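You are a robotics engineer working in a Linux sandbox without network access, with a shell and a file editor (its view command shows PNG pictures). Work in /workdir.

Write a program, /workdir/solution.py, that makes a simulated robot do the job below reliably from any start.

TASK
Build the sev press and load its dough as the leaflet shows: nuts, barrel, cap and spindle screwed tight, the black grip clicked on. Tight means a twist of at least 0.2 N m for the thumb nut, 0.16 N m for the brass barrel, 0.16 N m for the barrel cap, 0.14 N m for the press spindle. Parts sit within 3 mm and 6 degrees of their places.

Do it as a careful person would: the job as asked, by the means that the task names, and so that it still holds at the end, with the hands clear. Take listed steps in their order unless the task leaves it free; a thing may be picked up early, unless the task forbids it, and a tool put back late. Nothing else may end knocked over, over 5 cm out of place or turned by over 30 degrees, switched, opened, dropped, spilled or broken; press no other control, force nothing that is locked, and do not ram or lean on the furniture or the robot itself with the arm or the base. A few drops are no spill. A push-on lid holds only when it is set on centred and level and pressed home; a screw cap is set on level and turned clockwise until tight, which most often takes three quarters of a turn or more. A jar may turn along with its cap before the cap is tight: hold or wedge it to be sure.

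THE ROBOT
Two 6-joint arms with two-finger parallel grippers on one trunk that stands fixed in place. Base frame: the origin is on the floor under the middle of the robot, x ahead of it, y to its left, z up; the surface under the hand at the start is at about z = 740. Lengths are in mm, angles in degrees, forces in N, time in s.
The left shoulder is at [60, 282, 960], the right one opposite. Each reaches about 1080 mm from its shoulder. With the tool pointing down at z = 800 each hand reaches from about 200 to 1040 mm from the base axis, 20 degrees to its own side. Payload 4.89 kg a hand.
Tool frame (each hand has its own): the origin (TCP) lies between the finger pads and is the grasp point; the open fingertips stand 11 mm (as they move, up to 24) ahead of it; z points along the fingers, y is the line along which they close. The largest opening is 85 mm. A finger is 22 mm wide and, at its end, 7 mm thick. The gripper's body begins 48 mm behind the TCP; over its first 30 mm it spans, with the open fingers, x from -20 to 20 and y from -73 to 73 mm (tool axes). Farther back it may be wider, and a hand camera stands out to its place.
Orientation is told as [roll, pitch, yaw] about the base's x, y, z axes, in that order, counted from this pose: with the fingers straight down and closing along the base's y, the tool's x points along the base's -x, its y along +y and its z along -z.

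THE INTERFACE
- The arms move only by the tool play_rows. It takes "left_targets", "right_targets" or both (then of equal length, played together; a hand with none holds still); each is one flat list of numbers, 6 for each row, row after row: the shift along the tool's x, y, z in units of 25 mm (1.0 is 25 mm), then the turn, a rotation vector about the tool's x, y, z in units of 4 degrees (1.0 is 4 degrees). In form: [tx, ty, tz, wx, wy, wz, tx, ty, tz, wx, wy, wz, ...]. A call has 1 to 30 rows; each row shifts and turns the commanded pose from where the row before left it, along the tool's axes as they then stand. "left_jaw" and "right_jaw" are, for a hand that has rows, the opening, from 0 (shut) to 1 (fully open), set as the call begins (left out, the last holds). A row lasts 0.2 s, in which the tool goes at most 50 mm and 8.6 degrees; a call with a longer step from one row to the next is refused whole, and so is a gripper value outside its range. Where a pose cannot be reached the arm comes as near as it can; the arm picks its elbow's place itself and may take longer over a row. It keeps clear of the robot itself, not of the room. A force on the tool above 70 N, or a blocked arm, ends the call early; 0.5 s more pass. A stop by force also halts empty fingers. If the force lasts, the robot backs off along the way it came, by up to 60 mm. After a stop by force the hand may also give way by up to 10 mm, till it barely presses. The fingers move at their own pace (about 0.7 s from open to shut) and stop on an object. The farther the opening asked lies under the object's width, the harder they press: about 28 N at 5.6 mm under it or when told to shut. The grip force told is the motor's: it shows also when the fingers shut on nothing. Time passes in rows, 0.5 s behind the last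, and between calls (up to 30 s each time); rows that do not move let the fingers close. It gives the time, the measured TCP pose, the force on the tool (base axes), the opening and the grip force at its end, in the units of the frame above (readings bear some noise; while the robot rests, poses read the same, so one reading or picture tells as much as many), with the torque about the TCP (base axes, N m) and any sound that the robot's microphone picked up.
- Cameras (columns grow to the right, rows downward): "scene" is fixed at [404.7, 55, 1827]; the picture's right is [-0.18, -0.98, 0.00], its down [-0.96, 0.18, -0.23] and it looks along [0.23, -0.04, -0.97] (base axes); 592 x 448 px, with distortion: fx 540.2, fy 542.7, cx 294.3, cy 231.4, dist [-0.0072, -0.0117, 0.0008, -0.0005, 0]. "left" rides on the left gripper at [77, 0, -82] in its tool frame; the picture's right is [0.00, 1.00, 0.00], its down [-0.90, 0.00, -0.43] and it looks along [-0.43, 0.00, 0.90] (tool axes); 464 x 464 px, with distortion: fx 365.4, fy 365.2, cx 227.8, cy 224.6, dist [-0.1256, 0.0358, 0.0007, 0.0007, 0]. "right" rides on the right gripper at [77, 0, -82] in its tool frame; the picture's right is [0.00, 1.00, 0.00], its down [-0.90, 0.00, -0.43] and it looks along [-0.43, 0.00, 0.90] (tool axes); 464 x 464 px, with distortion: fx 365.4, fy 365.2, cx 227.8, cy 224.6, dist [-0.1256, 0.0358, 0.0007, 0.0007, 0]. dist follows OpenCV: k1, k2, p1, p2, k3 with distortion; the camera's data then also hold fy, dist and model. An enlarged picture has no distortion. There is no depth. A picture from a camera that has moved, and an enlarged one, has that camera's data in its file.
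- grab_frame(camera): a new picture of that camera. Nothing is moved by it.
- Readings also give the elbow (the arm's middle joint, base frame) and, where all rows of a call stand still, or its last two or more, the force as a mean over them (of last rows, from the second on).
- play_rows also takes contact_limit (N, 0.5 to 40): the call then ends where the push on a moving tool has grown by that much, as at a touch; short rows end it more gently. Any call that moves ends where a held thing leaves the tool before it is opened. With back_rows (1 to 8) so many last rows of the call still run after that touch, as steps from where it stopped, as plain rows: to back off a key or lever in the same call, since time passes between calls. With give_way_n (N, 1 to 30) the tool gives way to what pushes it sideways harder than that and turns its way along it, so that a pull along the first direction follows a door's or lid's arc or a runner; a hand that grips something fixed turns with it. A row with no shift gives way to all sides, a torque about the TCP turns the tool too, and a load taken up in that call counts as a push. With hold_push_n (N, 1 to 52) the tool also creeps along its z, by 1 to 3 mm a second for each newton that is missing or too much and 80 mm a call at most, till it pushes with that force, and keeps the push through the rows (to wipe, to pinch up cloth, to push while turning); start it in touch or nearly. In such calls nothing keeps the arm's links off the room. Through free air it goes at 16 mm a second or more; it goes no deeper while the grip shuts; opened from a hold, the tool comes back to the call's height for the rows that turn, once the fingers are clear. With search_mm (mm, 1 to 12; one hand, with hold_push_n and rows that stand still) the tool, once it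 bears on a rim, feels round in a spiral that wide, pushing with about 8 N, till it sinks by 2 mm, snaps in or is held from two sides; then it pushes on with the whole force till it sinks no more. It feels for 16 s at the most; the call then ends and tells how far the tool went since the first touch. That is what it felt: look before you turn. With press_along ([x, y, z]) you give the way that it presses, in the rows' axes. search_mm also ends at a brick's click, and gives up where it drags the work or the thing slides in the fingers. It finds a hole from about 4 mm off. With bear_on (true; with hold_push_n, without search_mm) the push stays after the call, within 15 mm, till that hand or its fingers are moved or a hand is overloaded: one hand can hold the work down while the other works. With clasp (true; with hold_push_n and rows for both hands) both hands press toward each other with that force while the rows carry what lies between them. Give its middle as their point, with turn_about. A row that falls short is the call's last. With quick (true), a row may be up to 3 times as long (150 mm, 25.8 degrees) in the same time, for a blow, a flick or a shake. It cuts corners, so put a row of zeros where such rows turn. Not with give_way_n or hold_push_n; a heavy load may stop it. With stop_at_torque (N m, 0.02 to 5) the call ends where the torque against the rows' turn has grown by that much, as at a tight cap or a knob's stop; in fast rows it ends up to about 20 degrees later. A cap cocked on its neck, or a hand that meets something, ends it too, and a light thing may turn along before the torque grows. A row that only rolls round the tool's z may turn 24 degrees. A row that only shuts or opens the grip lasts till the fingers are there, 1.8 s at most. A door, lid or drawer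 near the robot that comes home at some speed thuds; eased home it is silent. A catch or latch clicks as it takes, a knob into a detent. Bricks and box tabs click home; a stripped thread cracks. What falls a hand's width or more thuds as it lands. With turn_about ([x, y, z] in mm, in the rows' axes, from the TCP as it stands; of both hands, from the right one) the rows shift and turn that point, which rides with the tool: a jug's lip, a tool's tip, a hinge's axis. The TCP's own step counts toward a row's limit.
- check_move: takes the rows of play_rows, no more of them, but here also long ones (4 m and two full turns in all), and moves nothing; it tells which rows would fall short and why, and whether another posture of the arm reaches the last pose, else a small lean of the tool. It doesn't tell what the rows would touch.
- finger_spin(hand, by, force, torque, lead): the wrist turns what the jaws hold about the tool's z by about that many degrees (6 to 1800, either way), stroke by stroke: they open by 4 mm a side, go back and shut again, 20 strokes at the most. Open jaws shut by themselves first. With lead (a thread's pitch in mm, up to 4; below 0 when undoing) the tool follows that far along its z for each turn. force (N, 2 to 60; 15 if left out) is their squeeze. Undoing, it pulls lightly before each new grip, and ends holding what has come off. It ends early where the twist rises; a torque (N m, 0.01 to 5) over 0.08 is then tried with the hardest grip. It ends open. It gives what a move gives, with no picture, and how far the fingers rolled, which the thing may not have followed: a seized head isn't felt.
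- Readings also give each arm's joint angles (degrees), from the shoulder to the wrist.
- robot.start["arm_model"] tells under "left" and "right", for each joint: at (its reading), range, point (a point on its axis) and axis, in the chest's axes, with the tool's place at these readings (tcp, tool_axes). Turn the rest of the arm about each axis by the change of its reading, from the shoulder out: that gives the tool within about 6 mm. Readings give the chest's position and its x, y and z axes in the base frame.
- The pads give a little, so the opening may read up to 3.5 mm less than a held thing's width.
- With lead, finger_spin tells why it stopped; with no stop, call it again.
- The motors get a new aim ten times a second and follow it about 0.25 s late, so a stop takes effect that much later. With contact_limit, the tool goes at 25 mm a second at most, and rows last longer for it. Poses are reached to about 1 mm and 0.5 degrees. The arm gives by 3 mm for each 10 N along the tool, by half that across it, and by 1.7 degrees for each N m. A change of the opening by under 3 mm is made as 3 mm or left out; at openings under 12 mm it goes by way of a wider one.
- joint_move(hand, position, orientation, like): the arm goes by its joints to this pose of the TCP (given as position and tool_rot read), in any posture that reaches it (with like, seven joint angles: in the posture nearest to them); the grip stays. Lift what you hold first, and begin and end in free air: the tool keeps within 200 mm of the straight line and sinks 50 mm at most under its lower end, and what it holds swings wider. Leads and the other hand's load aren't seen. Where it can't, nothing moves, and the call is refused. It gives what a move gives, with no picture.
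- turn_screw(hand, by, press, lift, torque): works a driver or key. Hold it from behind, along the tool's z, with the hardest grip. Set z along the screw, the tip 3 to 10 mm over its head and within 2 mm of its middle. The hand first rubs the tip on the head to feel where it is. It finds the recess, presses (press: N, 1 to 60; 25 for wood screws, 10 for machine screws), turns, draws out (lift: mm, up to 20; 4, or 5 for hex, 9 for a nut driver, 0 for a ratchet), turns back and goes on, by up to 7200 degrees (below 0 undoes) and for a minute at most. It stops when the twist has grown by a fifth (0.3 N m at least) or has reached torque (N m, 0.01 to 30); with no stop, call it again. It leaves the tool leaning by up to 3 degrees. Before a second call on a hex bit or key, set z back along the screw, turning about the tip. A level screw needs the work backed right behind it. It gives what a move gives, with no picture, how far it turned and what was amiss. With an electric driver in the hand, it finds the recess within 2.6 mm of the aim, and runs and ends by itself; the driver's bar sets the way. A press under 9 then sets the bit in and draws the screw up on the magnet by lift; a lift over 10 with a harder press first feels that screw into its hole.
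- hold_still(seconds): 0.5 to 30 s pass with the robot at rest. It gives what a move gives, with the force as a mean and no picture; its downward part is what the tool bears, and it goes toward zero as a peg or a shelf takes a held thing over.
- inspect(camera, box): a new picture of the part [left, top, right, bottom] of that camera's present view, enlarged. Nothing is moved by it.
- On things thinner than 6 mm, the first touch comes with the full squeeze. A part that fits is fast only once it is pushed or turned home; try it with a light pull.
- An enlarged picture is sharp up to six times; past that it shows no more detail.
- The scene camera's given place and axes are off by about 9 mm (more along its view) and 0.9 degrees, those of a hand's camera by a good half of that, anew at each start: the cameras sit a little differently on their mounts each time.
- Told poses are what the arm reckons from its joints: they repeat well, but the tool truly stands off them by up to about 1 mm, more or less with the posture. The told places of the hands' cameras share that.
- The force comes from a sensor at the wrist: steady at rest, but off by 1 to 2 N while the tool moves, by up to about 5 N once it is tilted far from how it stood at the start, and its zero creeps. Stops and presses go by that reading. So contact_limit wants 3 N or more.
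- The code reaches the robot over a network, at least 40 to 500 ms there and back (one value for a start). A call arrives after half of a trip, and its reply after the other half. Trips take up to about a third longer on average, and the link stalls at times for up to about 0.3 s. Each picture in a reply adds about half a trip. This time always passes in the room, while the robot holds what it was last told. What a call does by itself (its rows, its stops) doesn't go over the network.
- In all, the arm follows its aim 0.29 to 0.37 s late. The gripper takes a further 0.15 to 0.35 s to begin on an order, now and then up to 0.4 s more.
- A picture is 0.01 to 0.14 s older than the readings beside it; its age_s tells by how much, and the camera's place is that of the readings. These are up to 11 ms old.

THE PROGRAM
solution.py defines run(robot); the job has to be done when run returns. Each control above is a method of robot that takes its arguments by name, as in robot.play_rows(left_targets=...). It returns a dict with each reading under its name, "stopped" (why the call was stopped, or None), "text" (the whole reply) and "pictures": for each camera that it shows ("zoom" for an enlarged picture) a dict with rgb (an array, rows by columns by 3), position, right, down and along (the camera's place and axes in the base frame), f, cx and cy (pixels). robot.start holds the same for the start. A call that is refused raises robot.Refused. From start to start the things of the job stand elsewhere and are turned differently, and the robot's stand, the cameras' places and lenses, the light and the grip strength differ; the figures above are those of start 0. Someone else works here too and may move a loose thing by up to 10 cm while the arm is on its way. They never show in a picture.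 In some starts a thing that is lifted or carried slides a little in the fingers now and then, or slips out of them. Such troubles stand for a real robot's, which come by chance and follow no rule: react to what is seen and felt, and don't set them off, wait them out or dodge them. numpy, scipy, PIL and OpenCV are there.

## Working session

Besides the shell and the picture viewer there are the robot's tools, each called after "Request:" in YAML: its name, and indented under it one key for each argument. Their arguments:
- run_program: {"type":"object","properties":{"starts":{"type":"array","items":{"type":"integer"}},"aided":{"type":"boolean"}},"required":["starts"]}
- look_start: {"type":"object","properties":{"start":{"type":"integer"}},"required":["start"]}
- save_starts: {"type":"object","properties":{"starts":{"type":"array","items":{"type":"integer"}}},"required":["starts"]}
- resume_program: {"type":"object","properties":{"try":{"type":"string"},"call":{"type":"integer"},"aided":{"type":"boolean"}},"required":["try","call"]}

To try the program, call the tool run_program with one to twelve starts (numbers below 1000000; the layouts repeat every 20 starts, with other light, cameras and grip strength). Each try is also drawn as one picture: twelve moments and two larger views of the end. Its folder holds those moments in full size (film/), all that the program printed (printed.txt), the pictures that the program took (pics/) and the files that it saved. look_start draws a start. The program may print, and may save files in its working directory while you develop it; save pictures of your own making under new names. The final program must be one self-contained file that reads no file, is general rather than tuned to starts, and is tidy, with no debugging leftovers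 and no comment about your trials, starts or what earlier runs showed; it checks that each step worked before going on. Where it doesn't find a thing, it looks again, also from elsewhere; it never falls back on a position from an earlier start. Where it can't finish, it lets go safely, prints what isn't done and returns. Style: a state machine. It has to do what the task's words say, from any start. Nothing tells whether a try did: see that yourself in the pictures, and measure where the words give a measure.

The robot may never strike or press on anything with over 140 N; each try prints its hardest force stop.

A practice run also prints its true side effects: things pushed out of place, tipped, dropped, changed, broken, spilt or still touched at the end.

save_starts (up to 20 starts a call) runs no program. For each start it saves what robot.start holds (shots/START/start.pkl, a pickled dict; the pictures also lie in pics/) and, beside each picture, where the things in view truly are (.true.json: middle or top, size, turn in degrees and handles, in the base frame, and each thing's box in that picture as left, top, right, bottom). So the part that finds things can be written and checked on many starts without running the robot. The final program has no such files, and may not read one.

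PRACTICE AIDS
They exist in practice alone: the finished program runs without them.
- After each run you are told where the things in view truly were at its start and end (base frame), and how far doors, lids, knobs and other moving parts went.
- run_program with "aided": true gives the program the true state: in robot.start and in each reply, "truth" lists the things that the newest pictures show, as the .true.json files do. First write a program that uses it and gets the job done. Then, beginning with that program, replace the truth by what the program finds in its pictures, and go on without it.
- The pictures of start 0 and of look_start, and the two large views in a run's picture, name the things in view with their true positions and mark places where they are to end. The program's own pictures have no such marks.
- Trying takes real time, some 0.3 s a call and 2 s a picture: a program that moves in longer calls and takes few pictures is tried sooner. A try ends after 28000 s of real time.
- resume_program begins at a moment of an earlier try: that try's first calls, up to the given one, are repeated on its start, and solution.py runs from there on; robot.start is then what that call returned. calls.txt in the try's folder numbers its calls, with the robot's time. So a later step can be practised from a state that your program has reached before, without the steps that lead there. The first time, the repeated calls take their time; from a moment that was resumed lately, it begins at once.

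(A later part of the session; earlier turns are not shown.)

```bash
cd /workdir && cat src/c_vision.py src/d_arm.py
```

```text
# ---------------------------------------------------------------- pictures

def edge_tensor(image, shown=...):
    """For each pixel, the edge's strength (0 to 1), and that times the cosine and sine of twice its angle."""
    gx, gy = cv2.Sobel(image, -1, 1, 0) / 8, cv2.Sobel(image, -1, 0, 1) / 8
    energy = (gx * gx + gy * gy).sum(2)
    floor = (0.006 + 2.5 * math.sqrt(np.median(energy[shown]))) ** 2
    return np.array([energy, (gx * gx - gy * gy).sum(2), 2 * (gx * gy).sum(2)]) / (energy + floor)


class View:
    """An undistorted picture of a hand camera, with the hand's pose and opening."""

    def __init__(self, picture, arm):
        axes = Rotation.from_matrix(np.c_[picture["right"], picture["down"], picture["along"]])
        self.told = Pose(picture["position"], axes.as_matrix())
        self.camera = self.told.nudged(arm.mount)
        self.hand, self.tool, self.fingers = arm.name, arm.pose, finger_blocks(arm.opening)
        self.f, self.centre = picture["f"], np.array([picture["cx"], picture["cy"]]) - 0.5
        self.rgb = np.asarray(picture["rgb"])
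        self.size = np.array(self.rgb.shape[1::-1])
        self.image = cv2.GaussianBlur(np.sqrt(self.rgb.astype(np.float32) / 255), (0, 0), 0.8)
        grain = np.median(np.linalg.norm(self.image[:, 2:] - self.image[:, :-2], axis=2)) / 2
        self.faint = 0.004 + 2 * grain
        self.edge_maps = {}

    def project(self, points):
        seen = self.camera.local(points)
        return self.f * seen[..., :2] / np.maximum(seen[..., 2:], 1) + self.centre

    def scale(self, point):
        """Pixels to the millimetre at that point."""
        return self.f / max(self.camera.local(point)[2], 1)

    def shows(self, points, margin=4):
        pixels = self.project(points)
        shown = (pixels > margin).all(1) & (pixels < self.size - 1 - margin).all(1)
        local, eye = self.tool.local(points), self.tool.local(self.camera.p)
        for finger in self.fingers:
            shown &= ~finger.hides(local, eye)
        return shown

    def outline(self, shape, pose, occluders=(), coarseness=1.0):
        """The visible outline: its points on the thing, their pixels and their normals."""
        points, tangents = shape.outline(pose.local(self.camera.p), coarseness)
        world = pose.apply(points)
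        shown = self.shows(world)
        for item in occluders:
            shown &= ~item.hides(world, self.camera.p)
        pixels = self.project(world[shown])
        along = self.project(pose.apply(points + 0.1 * tangents)[shown]) - pixels
        normals = along[:, ::-1] * [1, -1] / np.maximum(np.linalg.norm(along, axis=1), 1e-9)[:, None]
        return points[shown], pixels, normals

    def nearest_edges(self, pixels, normals, spread):
        """Along each normal, the offset and the strength (0 to 1) of the likeliest edge."""
        reach = int(min(40, 2.5 * spread + 3))
        steps = np.arange(-reach, reach + 1.0)
        profile = 0
        for aside in (-2, 0, 2):
            line = (pixels + aside * normals[:, ::-1] * [1, -1])[:, None] + normals[:, None] * steps[:, None]
            profile = profile + cv2.remap(self.image, line.astype(np.float32), None, cv2.INTER_LINEAR,
                                          borderMode=cv2.BORDER_REPLICATE)
        slope = np.linalg.norm(profile[:, 2:] - profile[:, :-2], axis=2) / 6
        before, here, after, steps = slope[:, :-2], slope[:, 1:-1], slope[:, 2:], steps[2:-2]
        strength = ((here >= before) & (here > after)) * here ** 2 / (here ** 2 + self.faint ** 2)
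        merit = strength * (here + 1e-9) ** 0.25 * np.exp(-0.5 * (steps / spread) ** 2)
        best = np.arange(len(pixels)), merit.argmax(1)
        bend = np.minimum(before[best] - 2 * here[best] + after[best], -1e-9)
        fraction = np.clip(0.5 * (before[best] - after[best]) / bend, -0.5, 0.5)
        return steps[best[1]] + fraction, strength[best]

    def edge_map(self, shrink, border):
        """For eight directions of the normal, how much each pixel looks like such an edge."""
        if shrink not in self.edge_maps:
            small = cv2.resize(self.image, None, fx=1 / shrink, fy=1 / shrink, interpolation=cv2.INTER_AREA)
            _, cosine, sine = edge_tensor(small)
            maps = [np.maximum(cosine * math.cos(a) + sine * math.sin(a), -0.3) for a in np.arange(8) * math.pi / 4]
            self.edge_maps[shrink] = np.array([cv2.GaussianBlur(m, (0, 0), 0.7) for m in maps])
        if (shrink, border) not in self.edge_maps:
            self.edge_maps[shrink, border] = np.pad(self.edge_maps[shrink], ((0, 0), (border, border + 1),
                                                                             (border, border + 1)))
        return self.edge_maps[shrink, border]

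    def shift_scores(self, shape, pose, reach, cell, occluders=()):
        """How well the outline meets edges when shifted in the picture by up to reach (mm)."""
        scale = self.scale(pose.p)
        shrink = max(1, round(scale * cell))
        border = 4 * math.ceil(reach * scale / shrink / 4)
        _, pixels, normals = self.outline(shape, pose, occluders, 1.7)
        direction = np.round(np.arctan2(normals[:, 1], normals[:, 0]) * 8 / math.pi).astype(int) % 8
        column, row = np.round((pixels + 0.5) / shrink - 0.5).astype(int).T
        windows = sliding_window_view(self.edge_map(shrink, border), (2 * border + 1,) * 2, axis=(1, 2))
        return windows[direction, row, column].sum(0), len(pixels), shrink


def search(shape, views, guesses, shifts, cell=1.0, occluders=()):
    """For each guessed pose, the best of the given shifts. Returns (score, pose), best first."""
    results = []
    reach = np.linalg.norm(shifts, axis=1).max()
    for guess in guesses:
        middle = guess.apply(shape.middle)
        total, count = 0, 10
        for view in views:
            scores, points, shrink = view.shift_scores(shape, guess, reach, cell, occluders)
            moved = (view.project(middle + shifts) - view.project(middle)) / shrink + len(scores) // 2
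            column, row = np.clip(np.round(moved).astype(int), 0, len(scores) - 1).T
            total, count = total + scores[row, column], count + points
        best = int(np.argmax(total))
        results.append((total[best] / count, guess.moved(shifts[best])))
    return sorted(results, key=lambda result: -result[0])


def shift_grid(across, up, step):
    ticks = np.arange(-int(across / step), int(across / step) + 1) * step
    heights = np.arange(-int(up / step / 1.5), int(up / step / 1.5) + 1) * step * 1.5
    grid = np.stack(np.meshgrid(ticks, ticks, heights), -1).reshape(-1, 3)
    return grid[np.hypot(grid[:, 0], grid[:, 1]) <= across]


FREE = (20, 20, 20, 30, 30, 30)


def fit(shape, views, pose, spreads=(1.5, 1.0, 0.7, 0.5, 0.3, 0.3), prior=None, leeway=FREE, axes=None,
        occluders=(), mount=None):
    """Draws the outline onto the edges in the views and returns the fitted item.

    leeway says how far (mm, degrees) the thing may be from the prior pose, along the given axes or else its
    own. With mount, the camera's offset on its hand is fitted too and updated in place. Each view may shift
    a little by itself, as the arm stands slightly off its told pose.
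    """
    prior = prior or pose
    size = 12 + 2 * len(views)
    slack = np.zeros((len(views), 2))
    weights = np.diag(1 / np.r_[leeway[:3], np.radians(leeway[3:]), [5] * 3, [0.009] * 3,
                                [0.3 if len(views) > 1 else 1e-3] * (size - 12)])
    if axes is not None:
        weights[:6, :6] = weights[:6, :6] @ np.kron(np.eye(2), axes.T @ prior.R)
    stiffness = weights.T @ weights
    for spread in spreads:
        normal, pull = stiffness.copy(), np.zeros(size)
        matched, count = np.zeros(4), np.zeros(4)  # for edges that face each of four ways
        for k, view in enumerate(views):
            if mount is not None:
                view.camera = view.told.nudged(mount)
            points, pixels, normals = view.outline(shape, pose, occluders)
            if len(points) == 0:
                continue
            scale = view.scale(pose.p)
            offset, strength = view.nearest_edges(pixels - slack[k] * scale, normals, max(1.0, spread * scale))
            weight = strength / (1 + (offset / max(1.0, 0.8 * spread * scale)) ** 2) ** 2
            seen = view.camera.local(pose.apply(points))
            rate = np.c_[normals, -(normals * seen[:, :2]).sum(1) / seen[:, 2]] * (view.f / seen[:, 2:])
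            own = rate @ view.camera.R.T @ pose.R
            jacobian = np.zeros((len(points), size))
            jacobian[:, :6] = np.c_[own, np.cross(points, own)]
            if mount is not None:
                jacobian[:, 6:12] = -np.c_[rate, np.cross(seen, rate)]
            jacobian[:, 12 + 2 * k:14 + 2 * k] = -rate[:, :2]
            noise = max(1.0, 0.3 * scale) ** 2
            normal += jacobian.T @ (jacobian * weight[:, None]) / noise
            pull += jacobian.T @ (weight * offset) / noise
            facing = np.arctan2(normals[:, 1], normals[:, 0]) - math.radians(bearing(view.camera.R[:, 0]))
            share = np.cos(facing[:, None] - np.arange(4) * math.pi / 4) ** 4 / 1.5
            matched += (strength * np.exp(-0.5 * (offset / max(0.8, 0.35 * scale)) ** 2)) @ share
            count += share.sum(0)
        away = prior.inverse() @ pose
        pull -= stiffness @ np.r_[away.p, np.radians(rotvec(away.R)), np.zeros(6) if mount is None else mount,
                                  slack.ravel()]
        step = np.linalg.solve(normal, pull)
        pose = pose.nudged(step[:6])
        slack += step[12:].reshape(-1, 2)
        if mount is not None:
            mount += step[6:12]
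    shares = matched / (count + 6)
    return Item(shape, pose, (shares.mean() + shares.min()) / 2, (matched - 0.35 * count).sum())


def best_fit(shape, views, guesses, shifts, cell=1.0, keep=4, occluders=(), **options):
    """Searches round the guesses, fits the best few and returns the best of those."""
    starts = search(shape, views, guesses, shifts, cell, occluders)[:keep]
    return max((fit(shape, views, pose, occluders=occluders, **options) for _, pose in starts),
               key=lambda item: item.support)


# ---------------------------------------------------------------- arms

UPPER_ARM, FOREARM, WRIST_ASIDE, WRIST_AHEAD, TOOL_LENGTH = 425.0, 392.2, 133.5, 100.0, 242.0
CAMERA_AT, CAMERA_LOOKS = np.array([77.0, 0.0, -81.0]), unit([-0.43, 0.0, 0.903])
FULL_OPENING, SPIN_LIMIT = 85.0, 166.0
ROW_SHIFT, ROW_TURN, ROW_ROLL, MOST_ROWS = 48.0, 8.4, 23.8, 30
STILL = np.zeros(6)


class Setback(Exception):
    """A step did not go as it should; the state machine decides what to do about it."""


class Posture:
    """The arm's swing about its column, and the wrist's nod, lean and spin (degrees)."""

    def __init__(self, angles, joints, margin):
        self.angles, self.joints, self.margin = np.array(angles), joints, margin

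    @property
    def spin(self):
        return self.angles[3]


def wrist_rotation(angles):
    swung, nod, lean, spin = angles
    return turn(EZ, swung) @ turn(EY, nod) @ turn(EX, lean) @ turn(EZ, spin) @ TOOL_DOWN


def rolls(degrees, rate=ROW_ROLL):
    """Rows that turn the tool about its own axis; clockwise, seen from behind it, if positive."""
    count = math.ceil(abs(degrees) / rate)
    return [np.array([0, 0, 0, 0, 0, degrees / count]) for _ in range(count)]


class Arm:
    def __init__(self, robot, name, readings):
        self.robot, self.name, self.readings = robot, name, readings
        self.side = 1 if name == "left" else -1
        model = robot.start["arm_model"][name]
        self.column = np.array(model["point"][0]) + robot.start["chest position"]
        self.lens = robot.start["pictures"][name]
        self.mount = np.zeros(6)
        self.load = None  # the item in the fingers, its pose given in the tool's frame
        self.heard = ""

    # What the arm knows of itself

    def reading(self, key):
        return self.readings[f"{self.name}_{key}"]

    @property
    def pose(self):
        angles = Rotation.from_euler("xyz", self.reading("tool_rot"), degrees=True)
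        return Pose(self.reading("position"), angles.as_matrix() @ TOOL_DOWN)

    @property
    def opening(self):
        return self.reading("gripper_width")

    @property
    def spin(self):
        return self.posture(self.pose).spin

    @property
    def twist(self):
        """The torque against a clockwise turn, seen from above."""
        return self.reading("ft_torque")[2]

    @property
    def holding(self):
        return self.opening > 3 and self.reading("gripper_force") > 0.6

    @property
    def held(self):
        return Item(self.load.shape, self.pose @ self.load.pose)

    def posture(self, pose):
        """The arm's posture at that pose; its margin is negative where the pose is out of reach."""
        wrist = pose.p - TOOL_LENGTH * pose.axis - self.column
        out = max(math.hypot(wrist[0], wrist[1]), WRIST_ASIDE + 1)
        swung = bearing(wrist) + self.side * math.degrees(math.asin(WRIST_ASIDE / out))
        local = turn(EZ, -swung) @ pose.R @ TOOL_DOWN
        nod = math.atan2(local[0, 2], local[2, 2])
        lean = -math.degrees(math.asin(np.clip(local[1, 2], -1, 1)))
        spin = math.degrees(math.atan2(local[1, 0], local[1, 1]))
        joint = wrist - WRIST_AHEAD * (heading(swung) * math.cos(nod) - EZ * math.sin(nod))
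        stretch = math.hypot(joint @ heading(swung), joint[2])
        margin = min(UPPER_ARM + FOREARM - 6 - stretch, stretch - 190, out - WRIST_ASIDE - 60, 72 - abs(lean),
                     50 - math.degrees(nod), math.degrees(nod) + 90, 50 if abs(spin) < SPIN_LIMIT + 3 else -1)
        joint = self.column + joint
        return Posture((swung, math.degrees(nod), lean, spin),
                       np.array([joint, joint + self.side * WRIST_ASIDE * heading(swung - 90)]), margin)

    def spun(self, pose, spin):
        """That pose, turned about the tool's axis till the wrist stands at that spin."""
        return Pose(pose.p, wrist_rotation([*self.posture(pose).angles[:3], spin]))

    def line(self, start, goal, shift=ROW_SHIFT):
        """Poses from start to goal, one a row. The TCP goes straight; spin that is left over comes last."""
        a, b = self.posture(start).angles, self.posture(goal).angles
        count = max(1, math.ceil(np.linalg.norm(goal.p - start.p) / shift))
        steady = np.clip(a[3] - (b[0] - a[0]), -SPIN_LIMIT, SPIN_LIMIT)
        left_over = b[3] - steady - np.clip(b[3] - steady, -7 * count, 7 * count)
        b[3] -= left_over
        while True:
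            poses = [Pose(start.p + t * (goal.p - start.p), wrist_rotation(a + t * (b - a)))
                     for t in np.arange(1, count + 1) / count]
            most = max(np.linalg.norm(rotvec(p.R.T @ q.R)) for p, q in zip([start] + poses, poses))
            if most <= ROW_TURN:
                break
            count = max(count + 1, int(count * most / ROW_TURN))
        for row in rolls(-left_over):
            poses.append(poses[-1] @ Pose(R=turn(EZ, row[5])))
        return poses

    # Moving

    def call(self, control, **arguments):
        reply = getattr(self.robot, control)(**arguments)
        self.readings.update(reply)
        self.heard += str(reply.get("heard", ""))
        return reply

    def targets(self, rows):
        """Rows of (shift in mm, turn in degrees) as the robot takes them."""
        return {f"{self.name}_targets": (np.array(rows) / ([25] * 3 + [4] * 3)).round(5).ravel().tolist()}

    def play(self, rows, opening=None, **options):
        """Plays the rows. Returns why they were stopped, or None."""
        if opening is not None:
            options[f"{self.name}_jaw"] = float(np.clip(opening / FULL_OPENING, 0, 1))
        for first in range(0, len(rows), MOST_ROWS):
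            stopped = self.call("play_rows", **self.targets(rows[first:first + MOST_ROWS]), **options)["stopped"]
            if stopped:
                return stopped
        return None

    def rows_through(self, poses):
        steps = [a.inverse() @ b for a, b in zip([self.pose] + poses, poses)]
        return [np.r_[step.p, rotvec(step.R)] for step in steps]

    def follow(self, poses, opening=None, **options):
        return self.play(self.rows_through(poses), opening, **options)

    def move(self, goal, opening=None, shift=ROW_SHIFT, **options):
        return self.follow(self.line(self.pose, goal, shift), opening, **options)

    def creep(self, goal, slack=2.5, limit=4.0):
        """Goes straight and slowly, the last bit slowest, and stops at a touch. Returns the way that is left."""
        left = np.inf
        while left > slack:
            way = goal.p - self.pose.p
            length = np.linalg.norm(way)
            marks = np.r_[np.arange(0, min(length, 6), 1.5), np.arange(6, length - 0.5, 4.5)][::-1]
            stopped = self.follow([goal.moved(-mark * unit(way)) for mark in marks], contact_limit=limit)
            left = (goal.p - self.pose.p) @ unit(way)
            if not stopped or length - left < 1.5 or self.load and not self.holding:
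                break
        return left

    def settle(self, goal, within=0.5):
        """Moves to a pose close by and takes out what the arm falls short of it."""
        for _ in range(3):
            miss = self.pose.inverse() @ goal
            if np.linalg.norm(miss.p) < within and np.linalg.norm(rotvec(miss.R)) < within:
                break
            if self.move(goal, shift=15):
                break

    def set_jaws(self, opening):
        """Drives the fingers till they are at that opening or press on something."""
        for _ in range(4):
            self.play([STILL], opening)
            pressing = self.opening > opening and self.reading("gripper_force") > 8
            if pressing or abs(self.opening - opening) < 2.5:
                break

    def let_go(self, room):
        """Opens the fingers by that much."""
        opening = min(self.opening + room, FULL_OPENING)
        self.set_jaws(opening)
        if self.opening < opening - 4:
            raise Setback("the fingers do not open")
        self.load = None

    # Looking

    def look(self, point=None, radius=0.0):
        """A picture of the whole view, or enlarged round a ball at that point."""
        rows, columns = self.lens["rgb"].shape[:2]
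        box = [0, 0, columns, rows]
        if point is not None:
            camera = self.pose @ Pose(CAMERA_AT, np.c_[EY, np.cross(CAMERA_LOOKS, EY), CAMERA_LOOKS])
            seen = camera.nudged(self.mount).local(point)
            slant = seen[:2] / max(seen[2], 1)
            pixel = self.lens["f"] * slant * (1 + self.lens["dist"][0] * min(slant @ slant, 0.6))
            half = np.clip(1.1 * self.lens["f"] * radius / max(seen[2], 1), 42, min(rows, columns) / 2)
            middle = np.clip(pixel + [self.lens["cx"], self.lens["cy"]], half, [columns - half, rows - half])
            box = [int(round(v)) for v in (*(middle - half), *(middle + half))]
        return View(self.robot.inspect(camera=self.name, box=box)["pictures"]["zoom"], self)


def move_together(goals):
    """Moves both arms at once, each to its goal, in free air."""
    plans = {arm: arm.rows_through(arm.line(arm.pose, goal)) for arm, goal in goals.items()}
    count = max(map(len, plans.values()))
    for first in range(0, count, MOST_ROWS):
        targets = {}
        for arm, rows in plans.items():
            targets.update(arm.targets((rows + [STILL] * (count - len(rows)))[first:first + MOST_ROWS]))
        next(iter(plans)).call("play_rows", **targets)
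```

```bash
cd /workdir && cat src/e_survey.py src/f_world.py src/g_calib.py
```

```text
# ---------------------------------------------------------------- finding things

TABLE_HEIGHT = 740.0


def in_the_way(items, point):
    """Those of the items that may hide a part at that point from a camera."""
    return [item for item in items if item.gap(point) < 70 and item.shape not in (BOARD, RAILS, LEAFLET, WALL)]


def attitudes(shape):
    """The ways a loose thing may rest, in groups from the likeliest to the rarest."""
    if shape.period:
        step = 6 if shape.reach > 50 else 10
        return [[turn(EZ, yaw) for yaw in range(0, shape.period, step)]]

    def leaning(tilts, step):
        return [turn(EZ, yaw) @ turn(EY, tilt) for tilt in tilts for yaw in range(0, 360, step)]

    if shape is SPINDLE:
        return [[np.eye(3)] + leaning((76, 90), 10)]
    on_side = leaning((90,), 15) if shape.can_lie else []
    return [[np.eye(3), turn(EY, 180)], leaning((20,), 45) + on_side, leaning((45, 160), 30)]


def wobbles(pose, shape, tilt, first=0):
    """The pose leaning by that much to each side about the thing's middle."""
    middle = pose.apply(shape.middle)
    turns = [turn(heading(first + side), tilt) for side in range(0, 360, 60)]
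    return [Pose(middle - R @ pose.R @ shape.middle, R @ pose.R) for R in turns]


def polish(item, views, convincing, occluders=(), cell=1.0):
    """Fits again from poses round the item's, for as long as that gives a better fit."""
    shape, tilts = item.shape, [4, 9, 16]
    for attempt in range(7):
        if item.score > convincing or not tilts:
            break
        tilt = tilts.pop(0)
        guesses = wobbles(item.pose, shape, tilt, 23 * attempt)
        guesses += [item.pose @ Pose(R=turn(EZ, yaw)) for yaw in range(4, shape.period, 4)]
        starts = search(shape, views, guesses, shift_grid(5, 6, cell), cell, occluders)[:4]
        rivals = [fit(shape, views, pose, occluders=occluders) for _, pose in starts]
        rivals.append(fit(shape, views, item.pose, (tilt / 4, tilt / 5, 1, 0.7, 0.5, 0.3, 0.3), occluders=occluders))
        rival = max(rivals, key=lambda rival: rival.support)
        if rival.support > item.support + 3 and rival.lowest > TABLE_HEIGHT - 6:
            item, tilts = rival, [4, 9, 16]
    return item


def identify(shape, views, spot, radius, floor, convincing, occluders=(), starts=3, cell=1.3):
    """The pose of a thing that rests near the spot, its lowest point near the floor's height."""
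    best = Item(shape, Pose(spot), 0.0, -np.inf)
    for group in attitudes(shape):
        guesses = []
        for R in group:
            middle = R @ shape.middle
            guesses.append(Pose([spot[0] - middle[0], spot[1] - middle[1], floor - (shape.cloud @ R[2]).min()], R))
        found = search(shape, views, guesses, shift_grid(radius, 9, cell), cell, occluders)[:starts]
        guesses = [guess for _, pose in found[:3] for guess in wobbles(pose, shape, 9)]
        for _, start in found + search(shape, views, guesses, shift_grid(6, 6, cell), cell, occluders)[:starts]:
            item = fit(shape, views, start, (2, 1.5, 1, 0.7, 0.5, 0.3), occluders=occluders)
            if item.support > best.support and item.lowest > TABLE_HEIGHT - 6:
                best = item
        if best.score > convincing:
            break
    return best


def recognise(item, views, occluders):
    """The exact pose, from close views, of a part that is known roughly."""
    floor = TABLE_HEIGHT + 7 if item.lowest < TABLE_HEIGHT + 22 else item.lowest
    convincing = 0.62 if item.shape in (CRADLE, SPINDLE) else 0.7
    rivals = [best_fit(item.shape, views, [item.pose], shift_grid(6, 6, 1.0), occluders=occluders),
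              identify(item.shape, views, item.middle, 14, floor, convincing, occluders, 8)]
    return polish(max(rivals, key=lambda rival: rival.support), views, convincing, occluders)


class TopView:
    """The table seen from straight above, put together from several views. Bare table has colour 1."""
    CELL = 2.0

    def __init__(self, views, known=()):
        self.views, self.known = views, []
        xs, ys = np.arange(290, 1010, self.CELL), np.arange(-600, 720, self.CELL)
        self.points = np.stack(np.broadcast_arrays(xs[:, None], ys, TABLE_HEIGHT + 12), -1)
        self.shown = np.zeros((len(views), *self.points.shape[:2]), bool)
        self.edges = np.zeros((len(views), 3, *self.points.shape[:2]), np.float32)
        layers = np.ma.masked_all((len(views), *self.points.shape), np.float32)
        for view, layer, shown, edges in zip(views, layers, self.shown, self.edges):
            pixels = view.project(self.points).astype(np.float32)
            shown |= ((pixels > 0) & (pixels < view.size)).all(-1)
            shown[shown] = view.shows(self.points[shown])
            shown &= cv2.erode(shown.astype(np.uint8), np.ones((11, 11))) > 0
            image = cv2.remap(view.image, pixels, None, cv2.INTER_LINEAR)
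            edges[:], colours = edge_tensor(image, shown), image[shown]
            low, high = np.percentile(colours.sum(1), (55, 90))
            layer[shown] = colours / np.median(colours[(colours.sum(1) >= low) & (colours.sum(1) <= high)], axis=0)
        self.unexplained = self.shown.copy()
        self.free = self.shown.any(0)
        self.colours = np.ma.median(layers, axis=0).filled(1).astype(np.float32)
        red, green, blue = np.moveaxis(self.colours, -1, 0)
        self.light = self.colours.mean(-1)
        self.maps = {"gold": np.clip((green - blue - 0.07) / 0.12, 0, 1),
                     "red": np.clip((red - green - 0.17) / 0.1, 0, 1) * (green - blue < 0.1),
                     "blue": np.clip((blue - red - 0.15) / 0.1, 0, 1)}
        self.plain = 1 - np.max(list(self.maps.values()), axis=0)
        self.maps["wood"] = np.clip((0.88 - self.light) / 0.1, 0, 1) * (red > blue) * self.plain
        self.on_board = np.zeros_like(self.free)
        for item in known:
            self.explain(item)

    def views_of(self, point, count=4):
        """The nearest views that show that point."""
        shown = [view for view in self.views if view.shows(np.array([point]), 20)[0]]
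        return sorted(shown, key=lambda view: np.linalg.norm(view.camera.p - point))[:count]

    def hull(self, points, margin):
        """The cells within the margin of the points' hull."""
        cells = np.clip((points[:, :2] - self.points[0, 0, :2]) / self.CELL, -2000, 2000)
        corners = cv2.convexHull(np.round(cells[:, ::-1]).astype(np.int32))
        mask = cv2.fillConvexPoly(np.zeros(self.free.shape, np.uint8), corners, 1)
        cv2.polylines(mask, [corners], True, 1, round(2 * margin / self.CELL))
        return mask > 0

    def explain(self, item):
        """Takes a known thing out of each view. A board stays, as things lie on it."""
        self.known.append(item)
        if item.shape is BOARD:
            self.on_board |= self.hull(item.cloud, 1)
            return
        for view, unexplained in zip(self.views, self.unexplained):
            eye = view.camera.p
            for cloud in item.shape.clouds:
                rays = item.pose.apply(cloud) - eye
                reach = (eye[2] - self.points[0, 0, 2]) / np.maximum(-rays[:, 2:], 10)
                unexplained &= ~self.hull(eye + reach * rays, 4)

    def colour_map(self, colour, radius=20.0):
        """How much each cell looks like a thing of that colour that is not known yet."""
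        votes = self.unexplained.sum(0)
        if colour == "pale":  # pale things show only by edges that face all ways
            edges = (self.edges * self.edges[:, :1] * self.unexplained[:, None]).sum(0) / np.maximum(votes, 2)
            strength, cosine, sine = (cv2.GaussianBlur(m * self.plain, (0, 0), radius / 5) for m in edges)
            looks = 3 * np.maximum(strength - 1.15 * np.hypot(cosine, sine), 0)
        elif colour == "black":
            wood = np.median(self.light[self.on_board & self.free]) if (self.on_board & self.free).any() else 1.0
            level = np.where(self.on_board, wood, 1.0)
            ground = level * cv2.medianBlur(np.clip(self.light / level * 128, 0, 255).astype(np.uint8), 51) / 128
            looks = np.clip((0.85 - self.light / ground) / 0.15, 0, 1) * self.plain
        else:
            looks = self.maps[colour]
        return (looks * self.free * (2 * votes > self.shown.sum(0))).astype(np.float32)

    def peaks(self, colour, radius, count, corners=False):
        """The middles of the patches that most look like a disc, or a square, of that colour."""
        reach = int((radius + 14) * (1.3 if corners else 1) / self.CELL)
        x, y = np.mgrid[-reach:reach + 1, -reach:reach + 1] * self.CELL
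        sizes = [np.hypot(x, y)]
        if corners:
            sizes = [np.maximum(abs(x * c + y * s), abs(y * c - x * s)) for c, s, _ in map(heading, range(-20, 21, 5))]
        looks, response = self.colour_map(colour, radius), 0
        for size in sizes:
            patch, ring = size < radius, (size > radius + 6) & (size < radius + 14)
            kernel = (patch / patch.sum() - 0.8 * ring / ring.sum()).astype(np.float32)
            response = np.maximum(response, cv2.filter2D(looks, -1, kernel, borderType=cv2.BORDER_CONSTANT))
        for _ in range(count):
            best = np.unravel_index(response.argmax(), response.shape)
            if response[best] < 0.02:
                return
            if self.views_of(self.points[best]):
                yield self.points[best]
            apart = 2 * radius if corners else radius + 12
            response[np.linalg.norm(self.points - self.points[best], axis=-1) < apart] = 0

    def find_press(self, shape, last=None):
        """The press as far as it is built: where it was last seen, or else wherever its base shows."""
        level = (20, 20, 8, 1, 1, 30)
        if last and self.views_of(last.p):
            press = best_fit(shape, self.views_of(last.p), [last], shift_grid(8, 0, 1.0), 1.5, leeway=level)
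            if press.score > 0.4:
                return press
        for spot in self.peaks("red", 78, 1):
            guesses = [Pose([*spot[:2], TABLE_HEIGHT + up], R) for R in attitudes(shape)[0] for up in (-8, 0, 8)]
            press = best_fit(shape, self.views_of(spot, 1), guesses, shift_grid(20, 0, 1.0), 1.5, leeway=level)
            if press.score > 0.35:
                return press
        raise Setback("the press base is not in sight")

    def find_furniture(self):
        """The boards with what is fixed on them, and the leaflet behind them."""
        boards, fittings = [], []
        for spot in self.peaks("wood", 133, 2, corners=True):
            views = self.views_of(spot)
            guesses = [Pose([*spot[:2], TABLE_HEIGHT], turn(EZ, yaw)) for yaw in range(-20, 21, 2)]
            board = best_fit(BOARD, views, guesses, shift_grid(20, 0, 2), 2.5, 2, spreads=(4, 3, 2, 1, 1),
                             leeway=(20, 20, 0.1, 0.05, 0.05, 30))
            if board.score > 0.25:
                boards.append(board)
                options = [(*search(shape, views, [board.pose], shift_grid(3, 0, 1))[0], shape)
                           for shape in (HOLDER, RAILS)]
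                _, pose, shape = max(options, key=lambda option: option[0])
                fittings.append(Item(shape, pose))
        if not boards:
            return []
        foot = np.mean([board.pose.p for board in boards], axis=0) + 158 * EX
        guesses = [Pose(foot, turn(EZ, yaw) @ turn(EY, 30)) for yaw in range(-8, 9, 2)]
        views = self.views_of(foot + 150 * EY, 2) + self.views_of(foot - 150 * EY, 2)
        leaflet = search(LEAFLET, views, guesses, shift_grid(24, 0, 2), 2.0, boards)[0][1]
        return boards + fittings + [Item(LEAFLET, leaflet), Item(WALL, Pose(foot + 185 * EX))]

    def find_cloths(self):
        coloured = (np.maximum(self.colour_map("gold"), self.colour_map("blue")) > 0.5).astype(np.uint8)
        _, labels, sizes, _ = cv2.connectedComponentsWithStats(cv2.morphologyEx(coloured, cv2.MORPH_OPEN,
                                                                                np.ones((3, 3))))
        border = cv2.erode(self.free.astype(np.uint8), np.ones((5, 5)), borderValue=0) == 0
        least = np.where(np.isin(labels, labels[border]), 1500, 8000)
        cloths = (labels > 0) & (sizes[labels, cv2.CC_STAT_AREA] * self.CELL ** 2 > least) & ~self.on_board
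        heaps = Heaps(self, cloths)
        self.free &= heaps.field > 14
        return heaps

    def find_part(self, shape, unlike):
        """The likeliest loose part of that shape, away from the spots that it is known not to be at."""
        best, merit = None, 0.3
        radius = {"pale": shape.reach, "red": 34}.get(shape.colour, shape.solids[0].radius)
        spots = list(self.peaks(shape.colour, min(radius, 38), 6))
        if shape is SPINDLE:
            spots = [item.pose.apply(HOLDER.core) for item in self.known if item.shape is HOLDER] + spots
        for rank, spot in enumerate(spots):
            views = self.views_of(spot)
            if len(views) < 2:
                continue
            near = in_the_way(self.known, spot)
            item = identify(shape, views, spot, 8 + 0.5 * shape.reach, TABLE_HEIGHT + 7, 0.62, near)
            ruled_out = any(np.linalg.norm(item.middle - point) < 12 for point in unlike) or any(
                item.overlaps(other) for other in near if other.shape is not HOLDER)
            if not ruled_out and item.score - 0.025 * rank > merit:
                best, merit = item, item.score - 0.025 * rank
                if best.score > 0.5:
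                    break
        if best:
            self.explain(best)
        return best

    def find_parts(self, shapes, unlike):
        """Finds the listed loose parts, the most telling ones first. unlike lists finds that proved wrong."""
        order = sorted(shapes, key=lambda shape: (shape.colour == "pale", -shape.solids[0].radius))
        found = [self.find_part(shape, [item.middle for item in unlike if item.shape is shape]) for shape in order]
        return [item for item in found if item]


class Heaps:
    """Soft things that lie about on the table, as an obstacle."""
    HEIGHT = 40.0
    shape = None

    def __init__(self, top_view, mask):
        self.corner, self.cell = top_view.points[0, 0, :2], top_view.CELL
        self.field = np.minimum(cv2.distanceTransform((~mask).astype(np.uint8), cv2.DIST_L2, 3), 1e3) * self.cell

    def distance(self, points):
        cells = np.clip(((points[..., :2] - self.corner) / self.cell).astype(int), 0, np.array(self.field.shape) - 1)
        return np.maximum(self.field[cells[..., 0], cells[..., 1]], points[..., 2] - TABLE_HEIGHT - self.HEIGHT)


# ---------------------------------------------------------------- the room, and ways through it

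BODY_BALLS = np.array([(0, y, -66, 24) for y in (-52, -26, 0, 26, 52)]
                      + [(0, 0, z, 46) for z in range(-115, -290, -29)]
                      + [(83, 0, -96, 29), (55, 0, -108, 16), (-45, 0, -103, 29)], float)
JOINT_RADIUS, FREE_AIR = 62.0, 12.0
OVER_ALL_PARTS = TABLE_HEIGHT + 76  # no loose part reaches higher, wherever it may have been moved


@functools.lru_cache(maxsize=None)
def hand_balls(opening):
    """The hand as balls (x, y, z, radius) in the tool's frame."""
    blocks = finger_blocks(opening)
    points = np.vstack([block.surface(4 if k % 3 == 0 else 9) for k, block in enumerate(blocks)])
    return np.vstack([np.c_[points, np.zeros(len(points))], BODY_BALLS])


class World:
    """What is known of the things on the table."""

    def __init__(self):
        self.press = Item(BASE, None)  # all that is built so far, as one thing
        self.built = [(BASE, np.zeros(3))]  # each of its parts, and where that sits in the base's frame
        self.loose, self.furniture, self.cloths = [], [], None

    @property
    def fitted(self):
        return [Item(shape, self.press.pose @ Pose(at)) for shape, at in self.built]

    @property
    def things(self):
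        return self.fitted + self.loose + self.furniture

    def add_to_press(self, shape, at):
        self.built.append((shape, at))
        solids = [solid.shifted(offset) for part, offset in self.built for solid in part.solids]
        self.press = Item(Shape("press", "red", solids, 3.0, 360), self.press.pose)

    def around(self, part):
        return in_the_way([item for item in self.things if item is not part], part.middle)

    def gap(self, points, radii, but=None, floor=TABLE_HEIGHT):
        """The least distance from these balls to anything, up to a little over FREE_AIR."""
        least = min((points[:, 2] - radii).min() - floor, 2 * FREE_AIR)
        if self.cloths:
            least = min(least, max((self.cloths.distance(points) - radii).min(), 1.0))
        for item in self.things:
            close = item.gap(points) - radii < least
            if item is not but and close.any():
                least = min(least, (item.distance(points[close]) - radii[close]).min())
        return least

    def clearance(self, arm, poses, opening, load=None, but=None, floor=TABLE_HEIGHT):
        """How near the hand comes to anything at these poses; negative also if one is out of reach."""
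        postures = [arm.posture(pose) for pose in poses]
        if min(posture.margin for posture in postures) < 0:
            return -100.0
        balls = hand_balls(round(opening))
        if load is not None:
            points = load.cloud[::3]
            balls = np.vstack([balls, np.c_[points, np.zeros(len(points))]])
        points = [pose.apply(balls[:, :3]) for pose in poses] + [posture.joints for posture in postures]
        radii = np.r_[np.tile(balls[:, 3], len(poses)), [JOINT_RADIUS] * 2 * len(poses)]
        return self.gap(np.vstack(points), radii, but, floor)

    def route(self, arm, start, goal, opening, shift):
        """Poses that lead to the goal: straight if that is free, else up, across and down."""
        def clearance(a, b):
            far = np.linalg.norm((b.p - a.p)[:2]) > 115
            return self.clearance(arm, [a] + arm.line(a, b, 14), opening, arm.load,
                                  floor=OVER_ALL_PARTS if far else TABLE_HEIGHT)

        def raised(pose, height, drawn_in):
            inward = unit((arm.column - pose.p) * [1, 1, 0]) * drawn_in
            return Pose([*(pose.p + inward)[:2], max(height, pose.p[2])], pose.R)

        if clearance(start, goal) >= FREE_AIR:
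            return arm.line(start, goal, shift)
        leaving, arriving = (min(clearance(pose, pose), FREE_AIR) - 3 for pose in (start, goal))
        for drawn_in in (0, 25, 60, 110):
            for height in np.arange(min(start.p[2], goal.p[2]) + 15, TABLE_HEIGHT + 400, 20):
                up, down = raised(start, height, drawn_in), raised(goal, height, drawn_in)
                if (clearance(up, down) >= FREE_AIR and clearance(start, up) >= leaving
                        and clearance(down, goal) >= max(arriving, -5)):
                    legs = [arm.line(a, b, shift) for a, b in ((start, up), (up, down), (down, goal)) if not a.same(b)]
                    return [pose for leg in legs for pose in leg + leg[-1:]]  # a pause keeps each corner sharp
        raise Setback("there is no free way for the hand")

    def travel(self, arm, goal, opening=None, first=()):
        """Goes through the first poses, then by a free way to the goal."""
        start = first[-1] if first else arm.pose
        poses = self.route(arm, start, goal, max(arm.opening, opening or 0), 36 if arm.load else ROW_SHIFT)
        stopped = arm.follow([*first, *first[-1:], *poses], opening)
        if stopped:
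            raise Setback(f"a move was stopped ({stopped})")

    def viewpoints(self, arm, point, height, spins):
        """Poses above the point from which the camera sees it, at as many of these spins as are free."""
        best = []
        outward = unit((point - arm.column) * [1, 1, 0])
        for lift, drawn_in, lean in ((0, 0, 0), (30, 0, 0), (0, 25, 12), (40, 35, 12), (70, 50, 20), (110, 70, 25)):
            pose = Pose(point + (height + lift) * EZ - drawn_in * outward,
                        turn(np.cross(outward, EZ), lean) @ TOOL_DOWN)
            poses = [arm.spun(pose, spin) for spin in spins]
            poses = [pose for pose in poses if arm.posture(pose).margin > 8
                     and self.clearance(arm, [pose], FULL_OPENING, floor=OVER_ALL_PARTS) >= FREE_AIR]
            if len(poses) == len(spins):
                return poses
            best = max(best, poses, key=len)
        if not best:
            raise Setback("there is no place to look from")
        return best

    def free_spots(self, arms, radius):
        """Places on the bare table that both hands reach, with that much room; the handiest first."""
        spots = np.array([(x, y, TABLE_HEIGHT + 5) for x in range(380, 700, 20) for y in range(-300, 460, 20)])
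        obstacles = self.things + ([self.cloths] if self.cloths else [])
        room = np.min([thing.distance(spots) for thing in obstacles], axis=0) - radius
        merit = np.minimum(room, 80) - 0.25 * np.linalg.norm(spots - self.press.pose.p, axis=1)
        return [spots[k] - 5 * EZ for k in np.argsort(-merit) if room[k] > 25
                and all(arm.posture(Pose(spots[k] + 120 * EZ, TOOL_DOWN)).margin > 30 for arm in arms)]


# ---------------------------------------------------------------- taking the first pictures

def survey_views(arms, attempt):
    """Pictures of the whole table, both hands going side by side. Each attempt looks from other places."""
    aside, height, yaw = ((0, 430, 0), (-45, 370, 20), (45, 370, -20))[attempt % 3]
    views, R, rows = [], tool_rotation(yaw, 12), (370, 480, 600, 730)
    for x, y in [(x, 170) for x in rows] + [(x, 430) for x in rows[::-1]]:
        goals = {}
        for arm in arms:
            eye = np.array([x, y + aside - 500 * (arm.side < 0), TABLE_HEIGHT + height])
            poses = [Pose(eye - R @ CAMERA_AT - back * EX, R) for back in range(0, 200, 10)]
            goals[arm] = next((pose for pose in poses if arm.posture(pose).margin > 5), arm.pose)
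        move_together(goals)
        views += [arm.look() for arm in arms]
    return views


def calibration_views(world, arm):
    """Pictures of the base from several sides, slants and distances."""
    middle = world.press.middle
    poses = world.viewpoints(arm, middle, 135, (100, 0, -100))
    outward = bearing(middle - arm.column)
    for aside, pitch, distance in ((-40, -22, 230), (25, 16, 300)):
        for back in (0, 30, 60, 90):
            R = tool_rotation(outward + aside, pitch)
            pose = Pose(middle - back * heading(outward) - R @ (CAMERA_AT + distance * CAMERA_LOOKS), R)
            clearance = world.clearance(arm, [pose], FULL_OPENING, floor=OVER_ALL_PARTS)
            if arm.posture(pose).margin > 8 and clearance >= FREE_AIR:
                poses.append(pose)
                break
    views = []
    for pose in poses:
        world.travel(arm, pose, FULL_OPENING)
        views.append(arm.look(middle, 105))
    return views


def calibrate(views, guess):
    """Finds how the camera sits on its hand. Returns that offset and the base as this hand sees it."""
    guesses = [guess @ Pose(height * EZ, turn(EZ, yaw)) for yaw in (-2, 2) for height in range(-15, 16, 3)]
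    seen = [best_fit(BASE, [view], guesses, shift_grid(26, 0, 1.0), 1.2, 2, leeway=(20, 20, 20, 1, 1, 30))
            for view in views]
    weights = np.repeat([item.score ** 2 for item in seen], 3)[:, None]
    system = np.vstack([np.c_[np.eye(3), -view.told.R] for view in views]) * weights
    prior = np.diag([0, 0, 0.1, 0.02, 0.02, 0.02])
    places = np.concatenate([item.pose.p - guess.p for item in seen]) * weights[:, 0]
    solved = np.linalg.lstsq(np.vstack([system, prior]), np.r_[places, np.zeros(6)], rcond=None)[0]
    R = turn(EZ, bearing(max(seen, key=lambda item: item.score).pose.R[:, 0]))
    pose, results = Pose(guess.p + solved[:3], R), []
    for spreads in ((3, 2, 1.5, 1), (1.5, 1.5, 1, 1), (1, 1, 0.7, 0.7)):
        mount = np.r_[solved[3:], np.zeros(3)]
        base = fit(BASE, views, pose, spreads + (0.7, 0.5, 0.4, 0.3, 0.3), Pose([*pose.p[:2], TABLE_HEIGHT], R),
                   (20, 20, 1.0, 0.2, 0.2, 30), mount=mount)
        results.append((mount, base))
    return max(results, key=lambda result: result[1].score)
```

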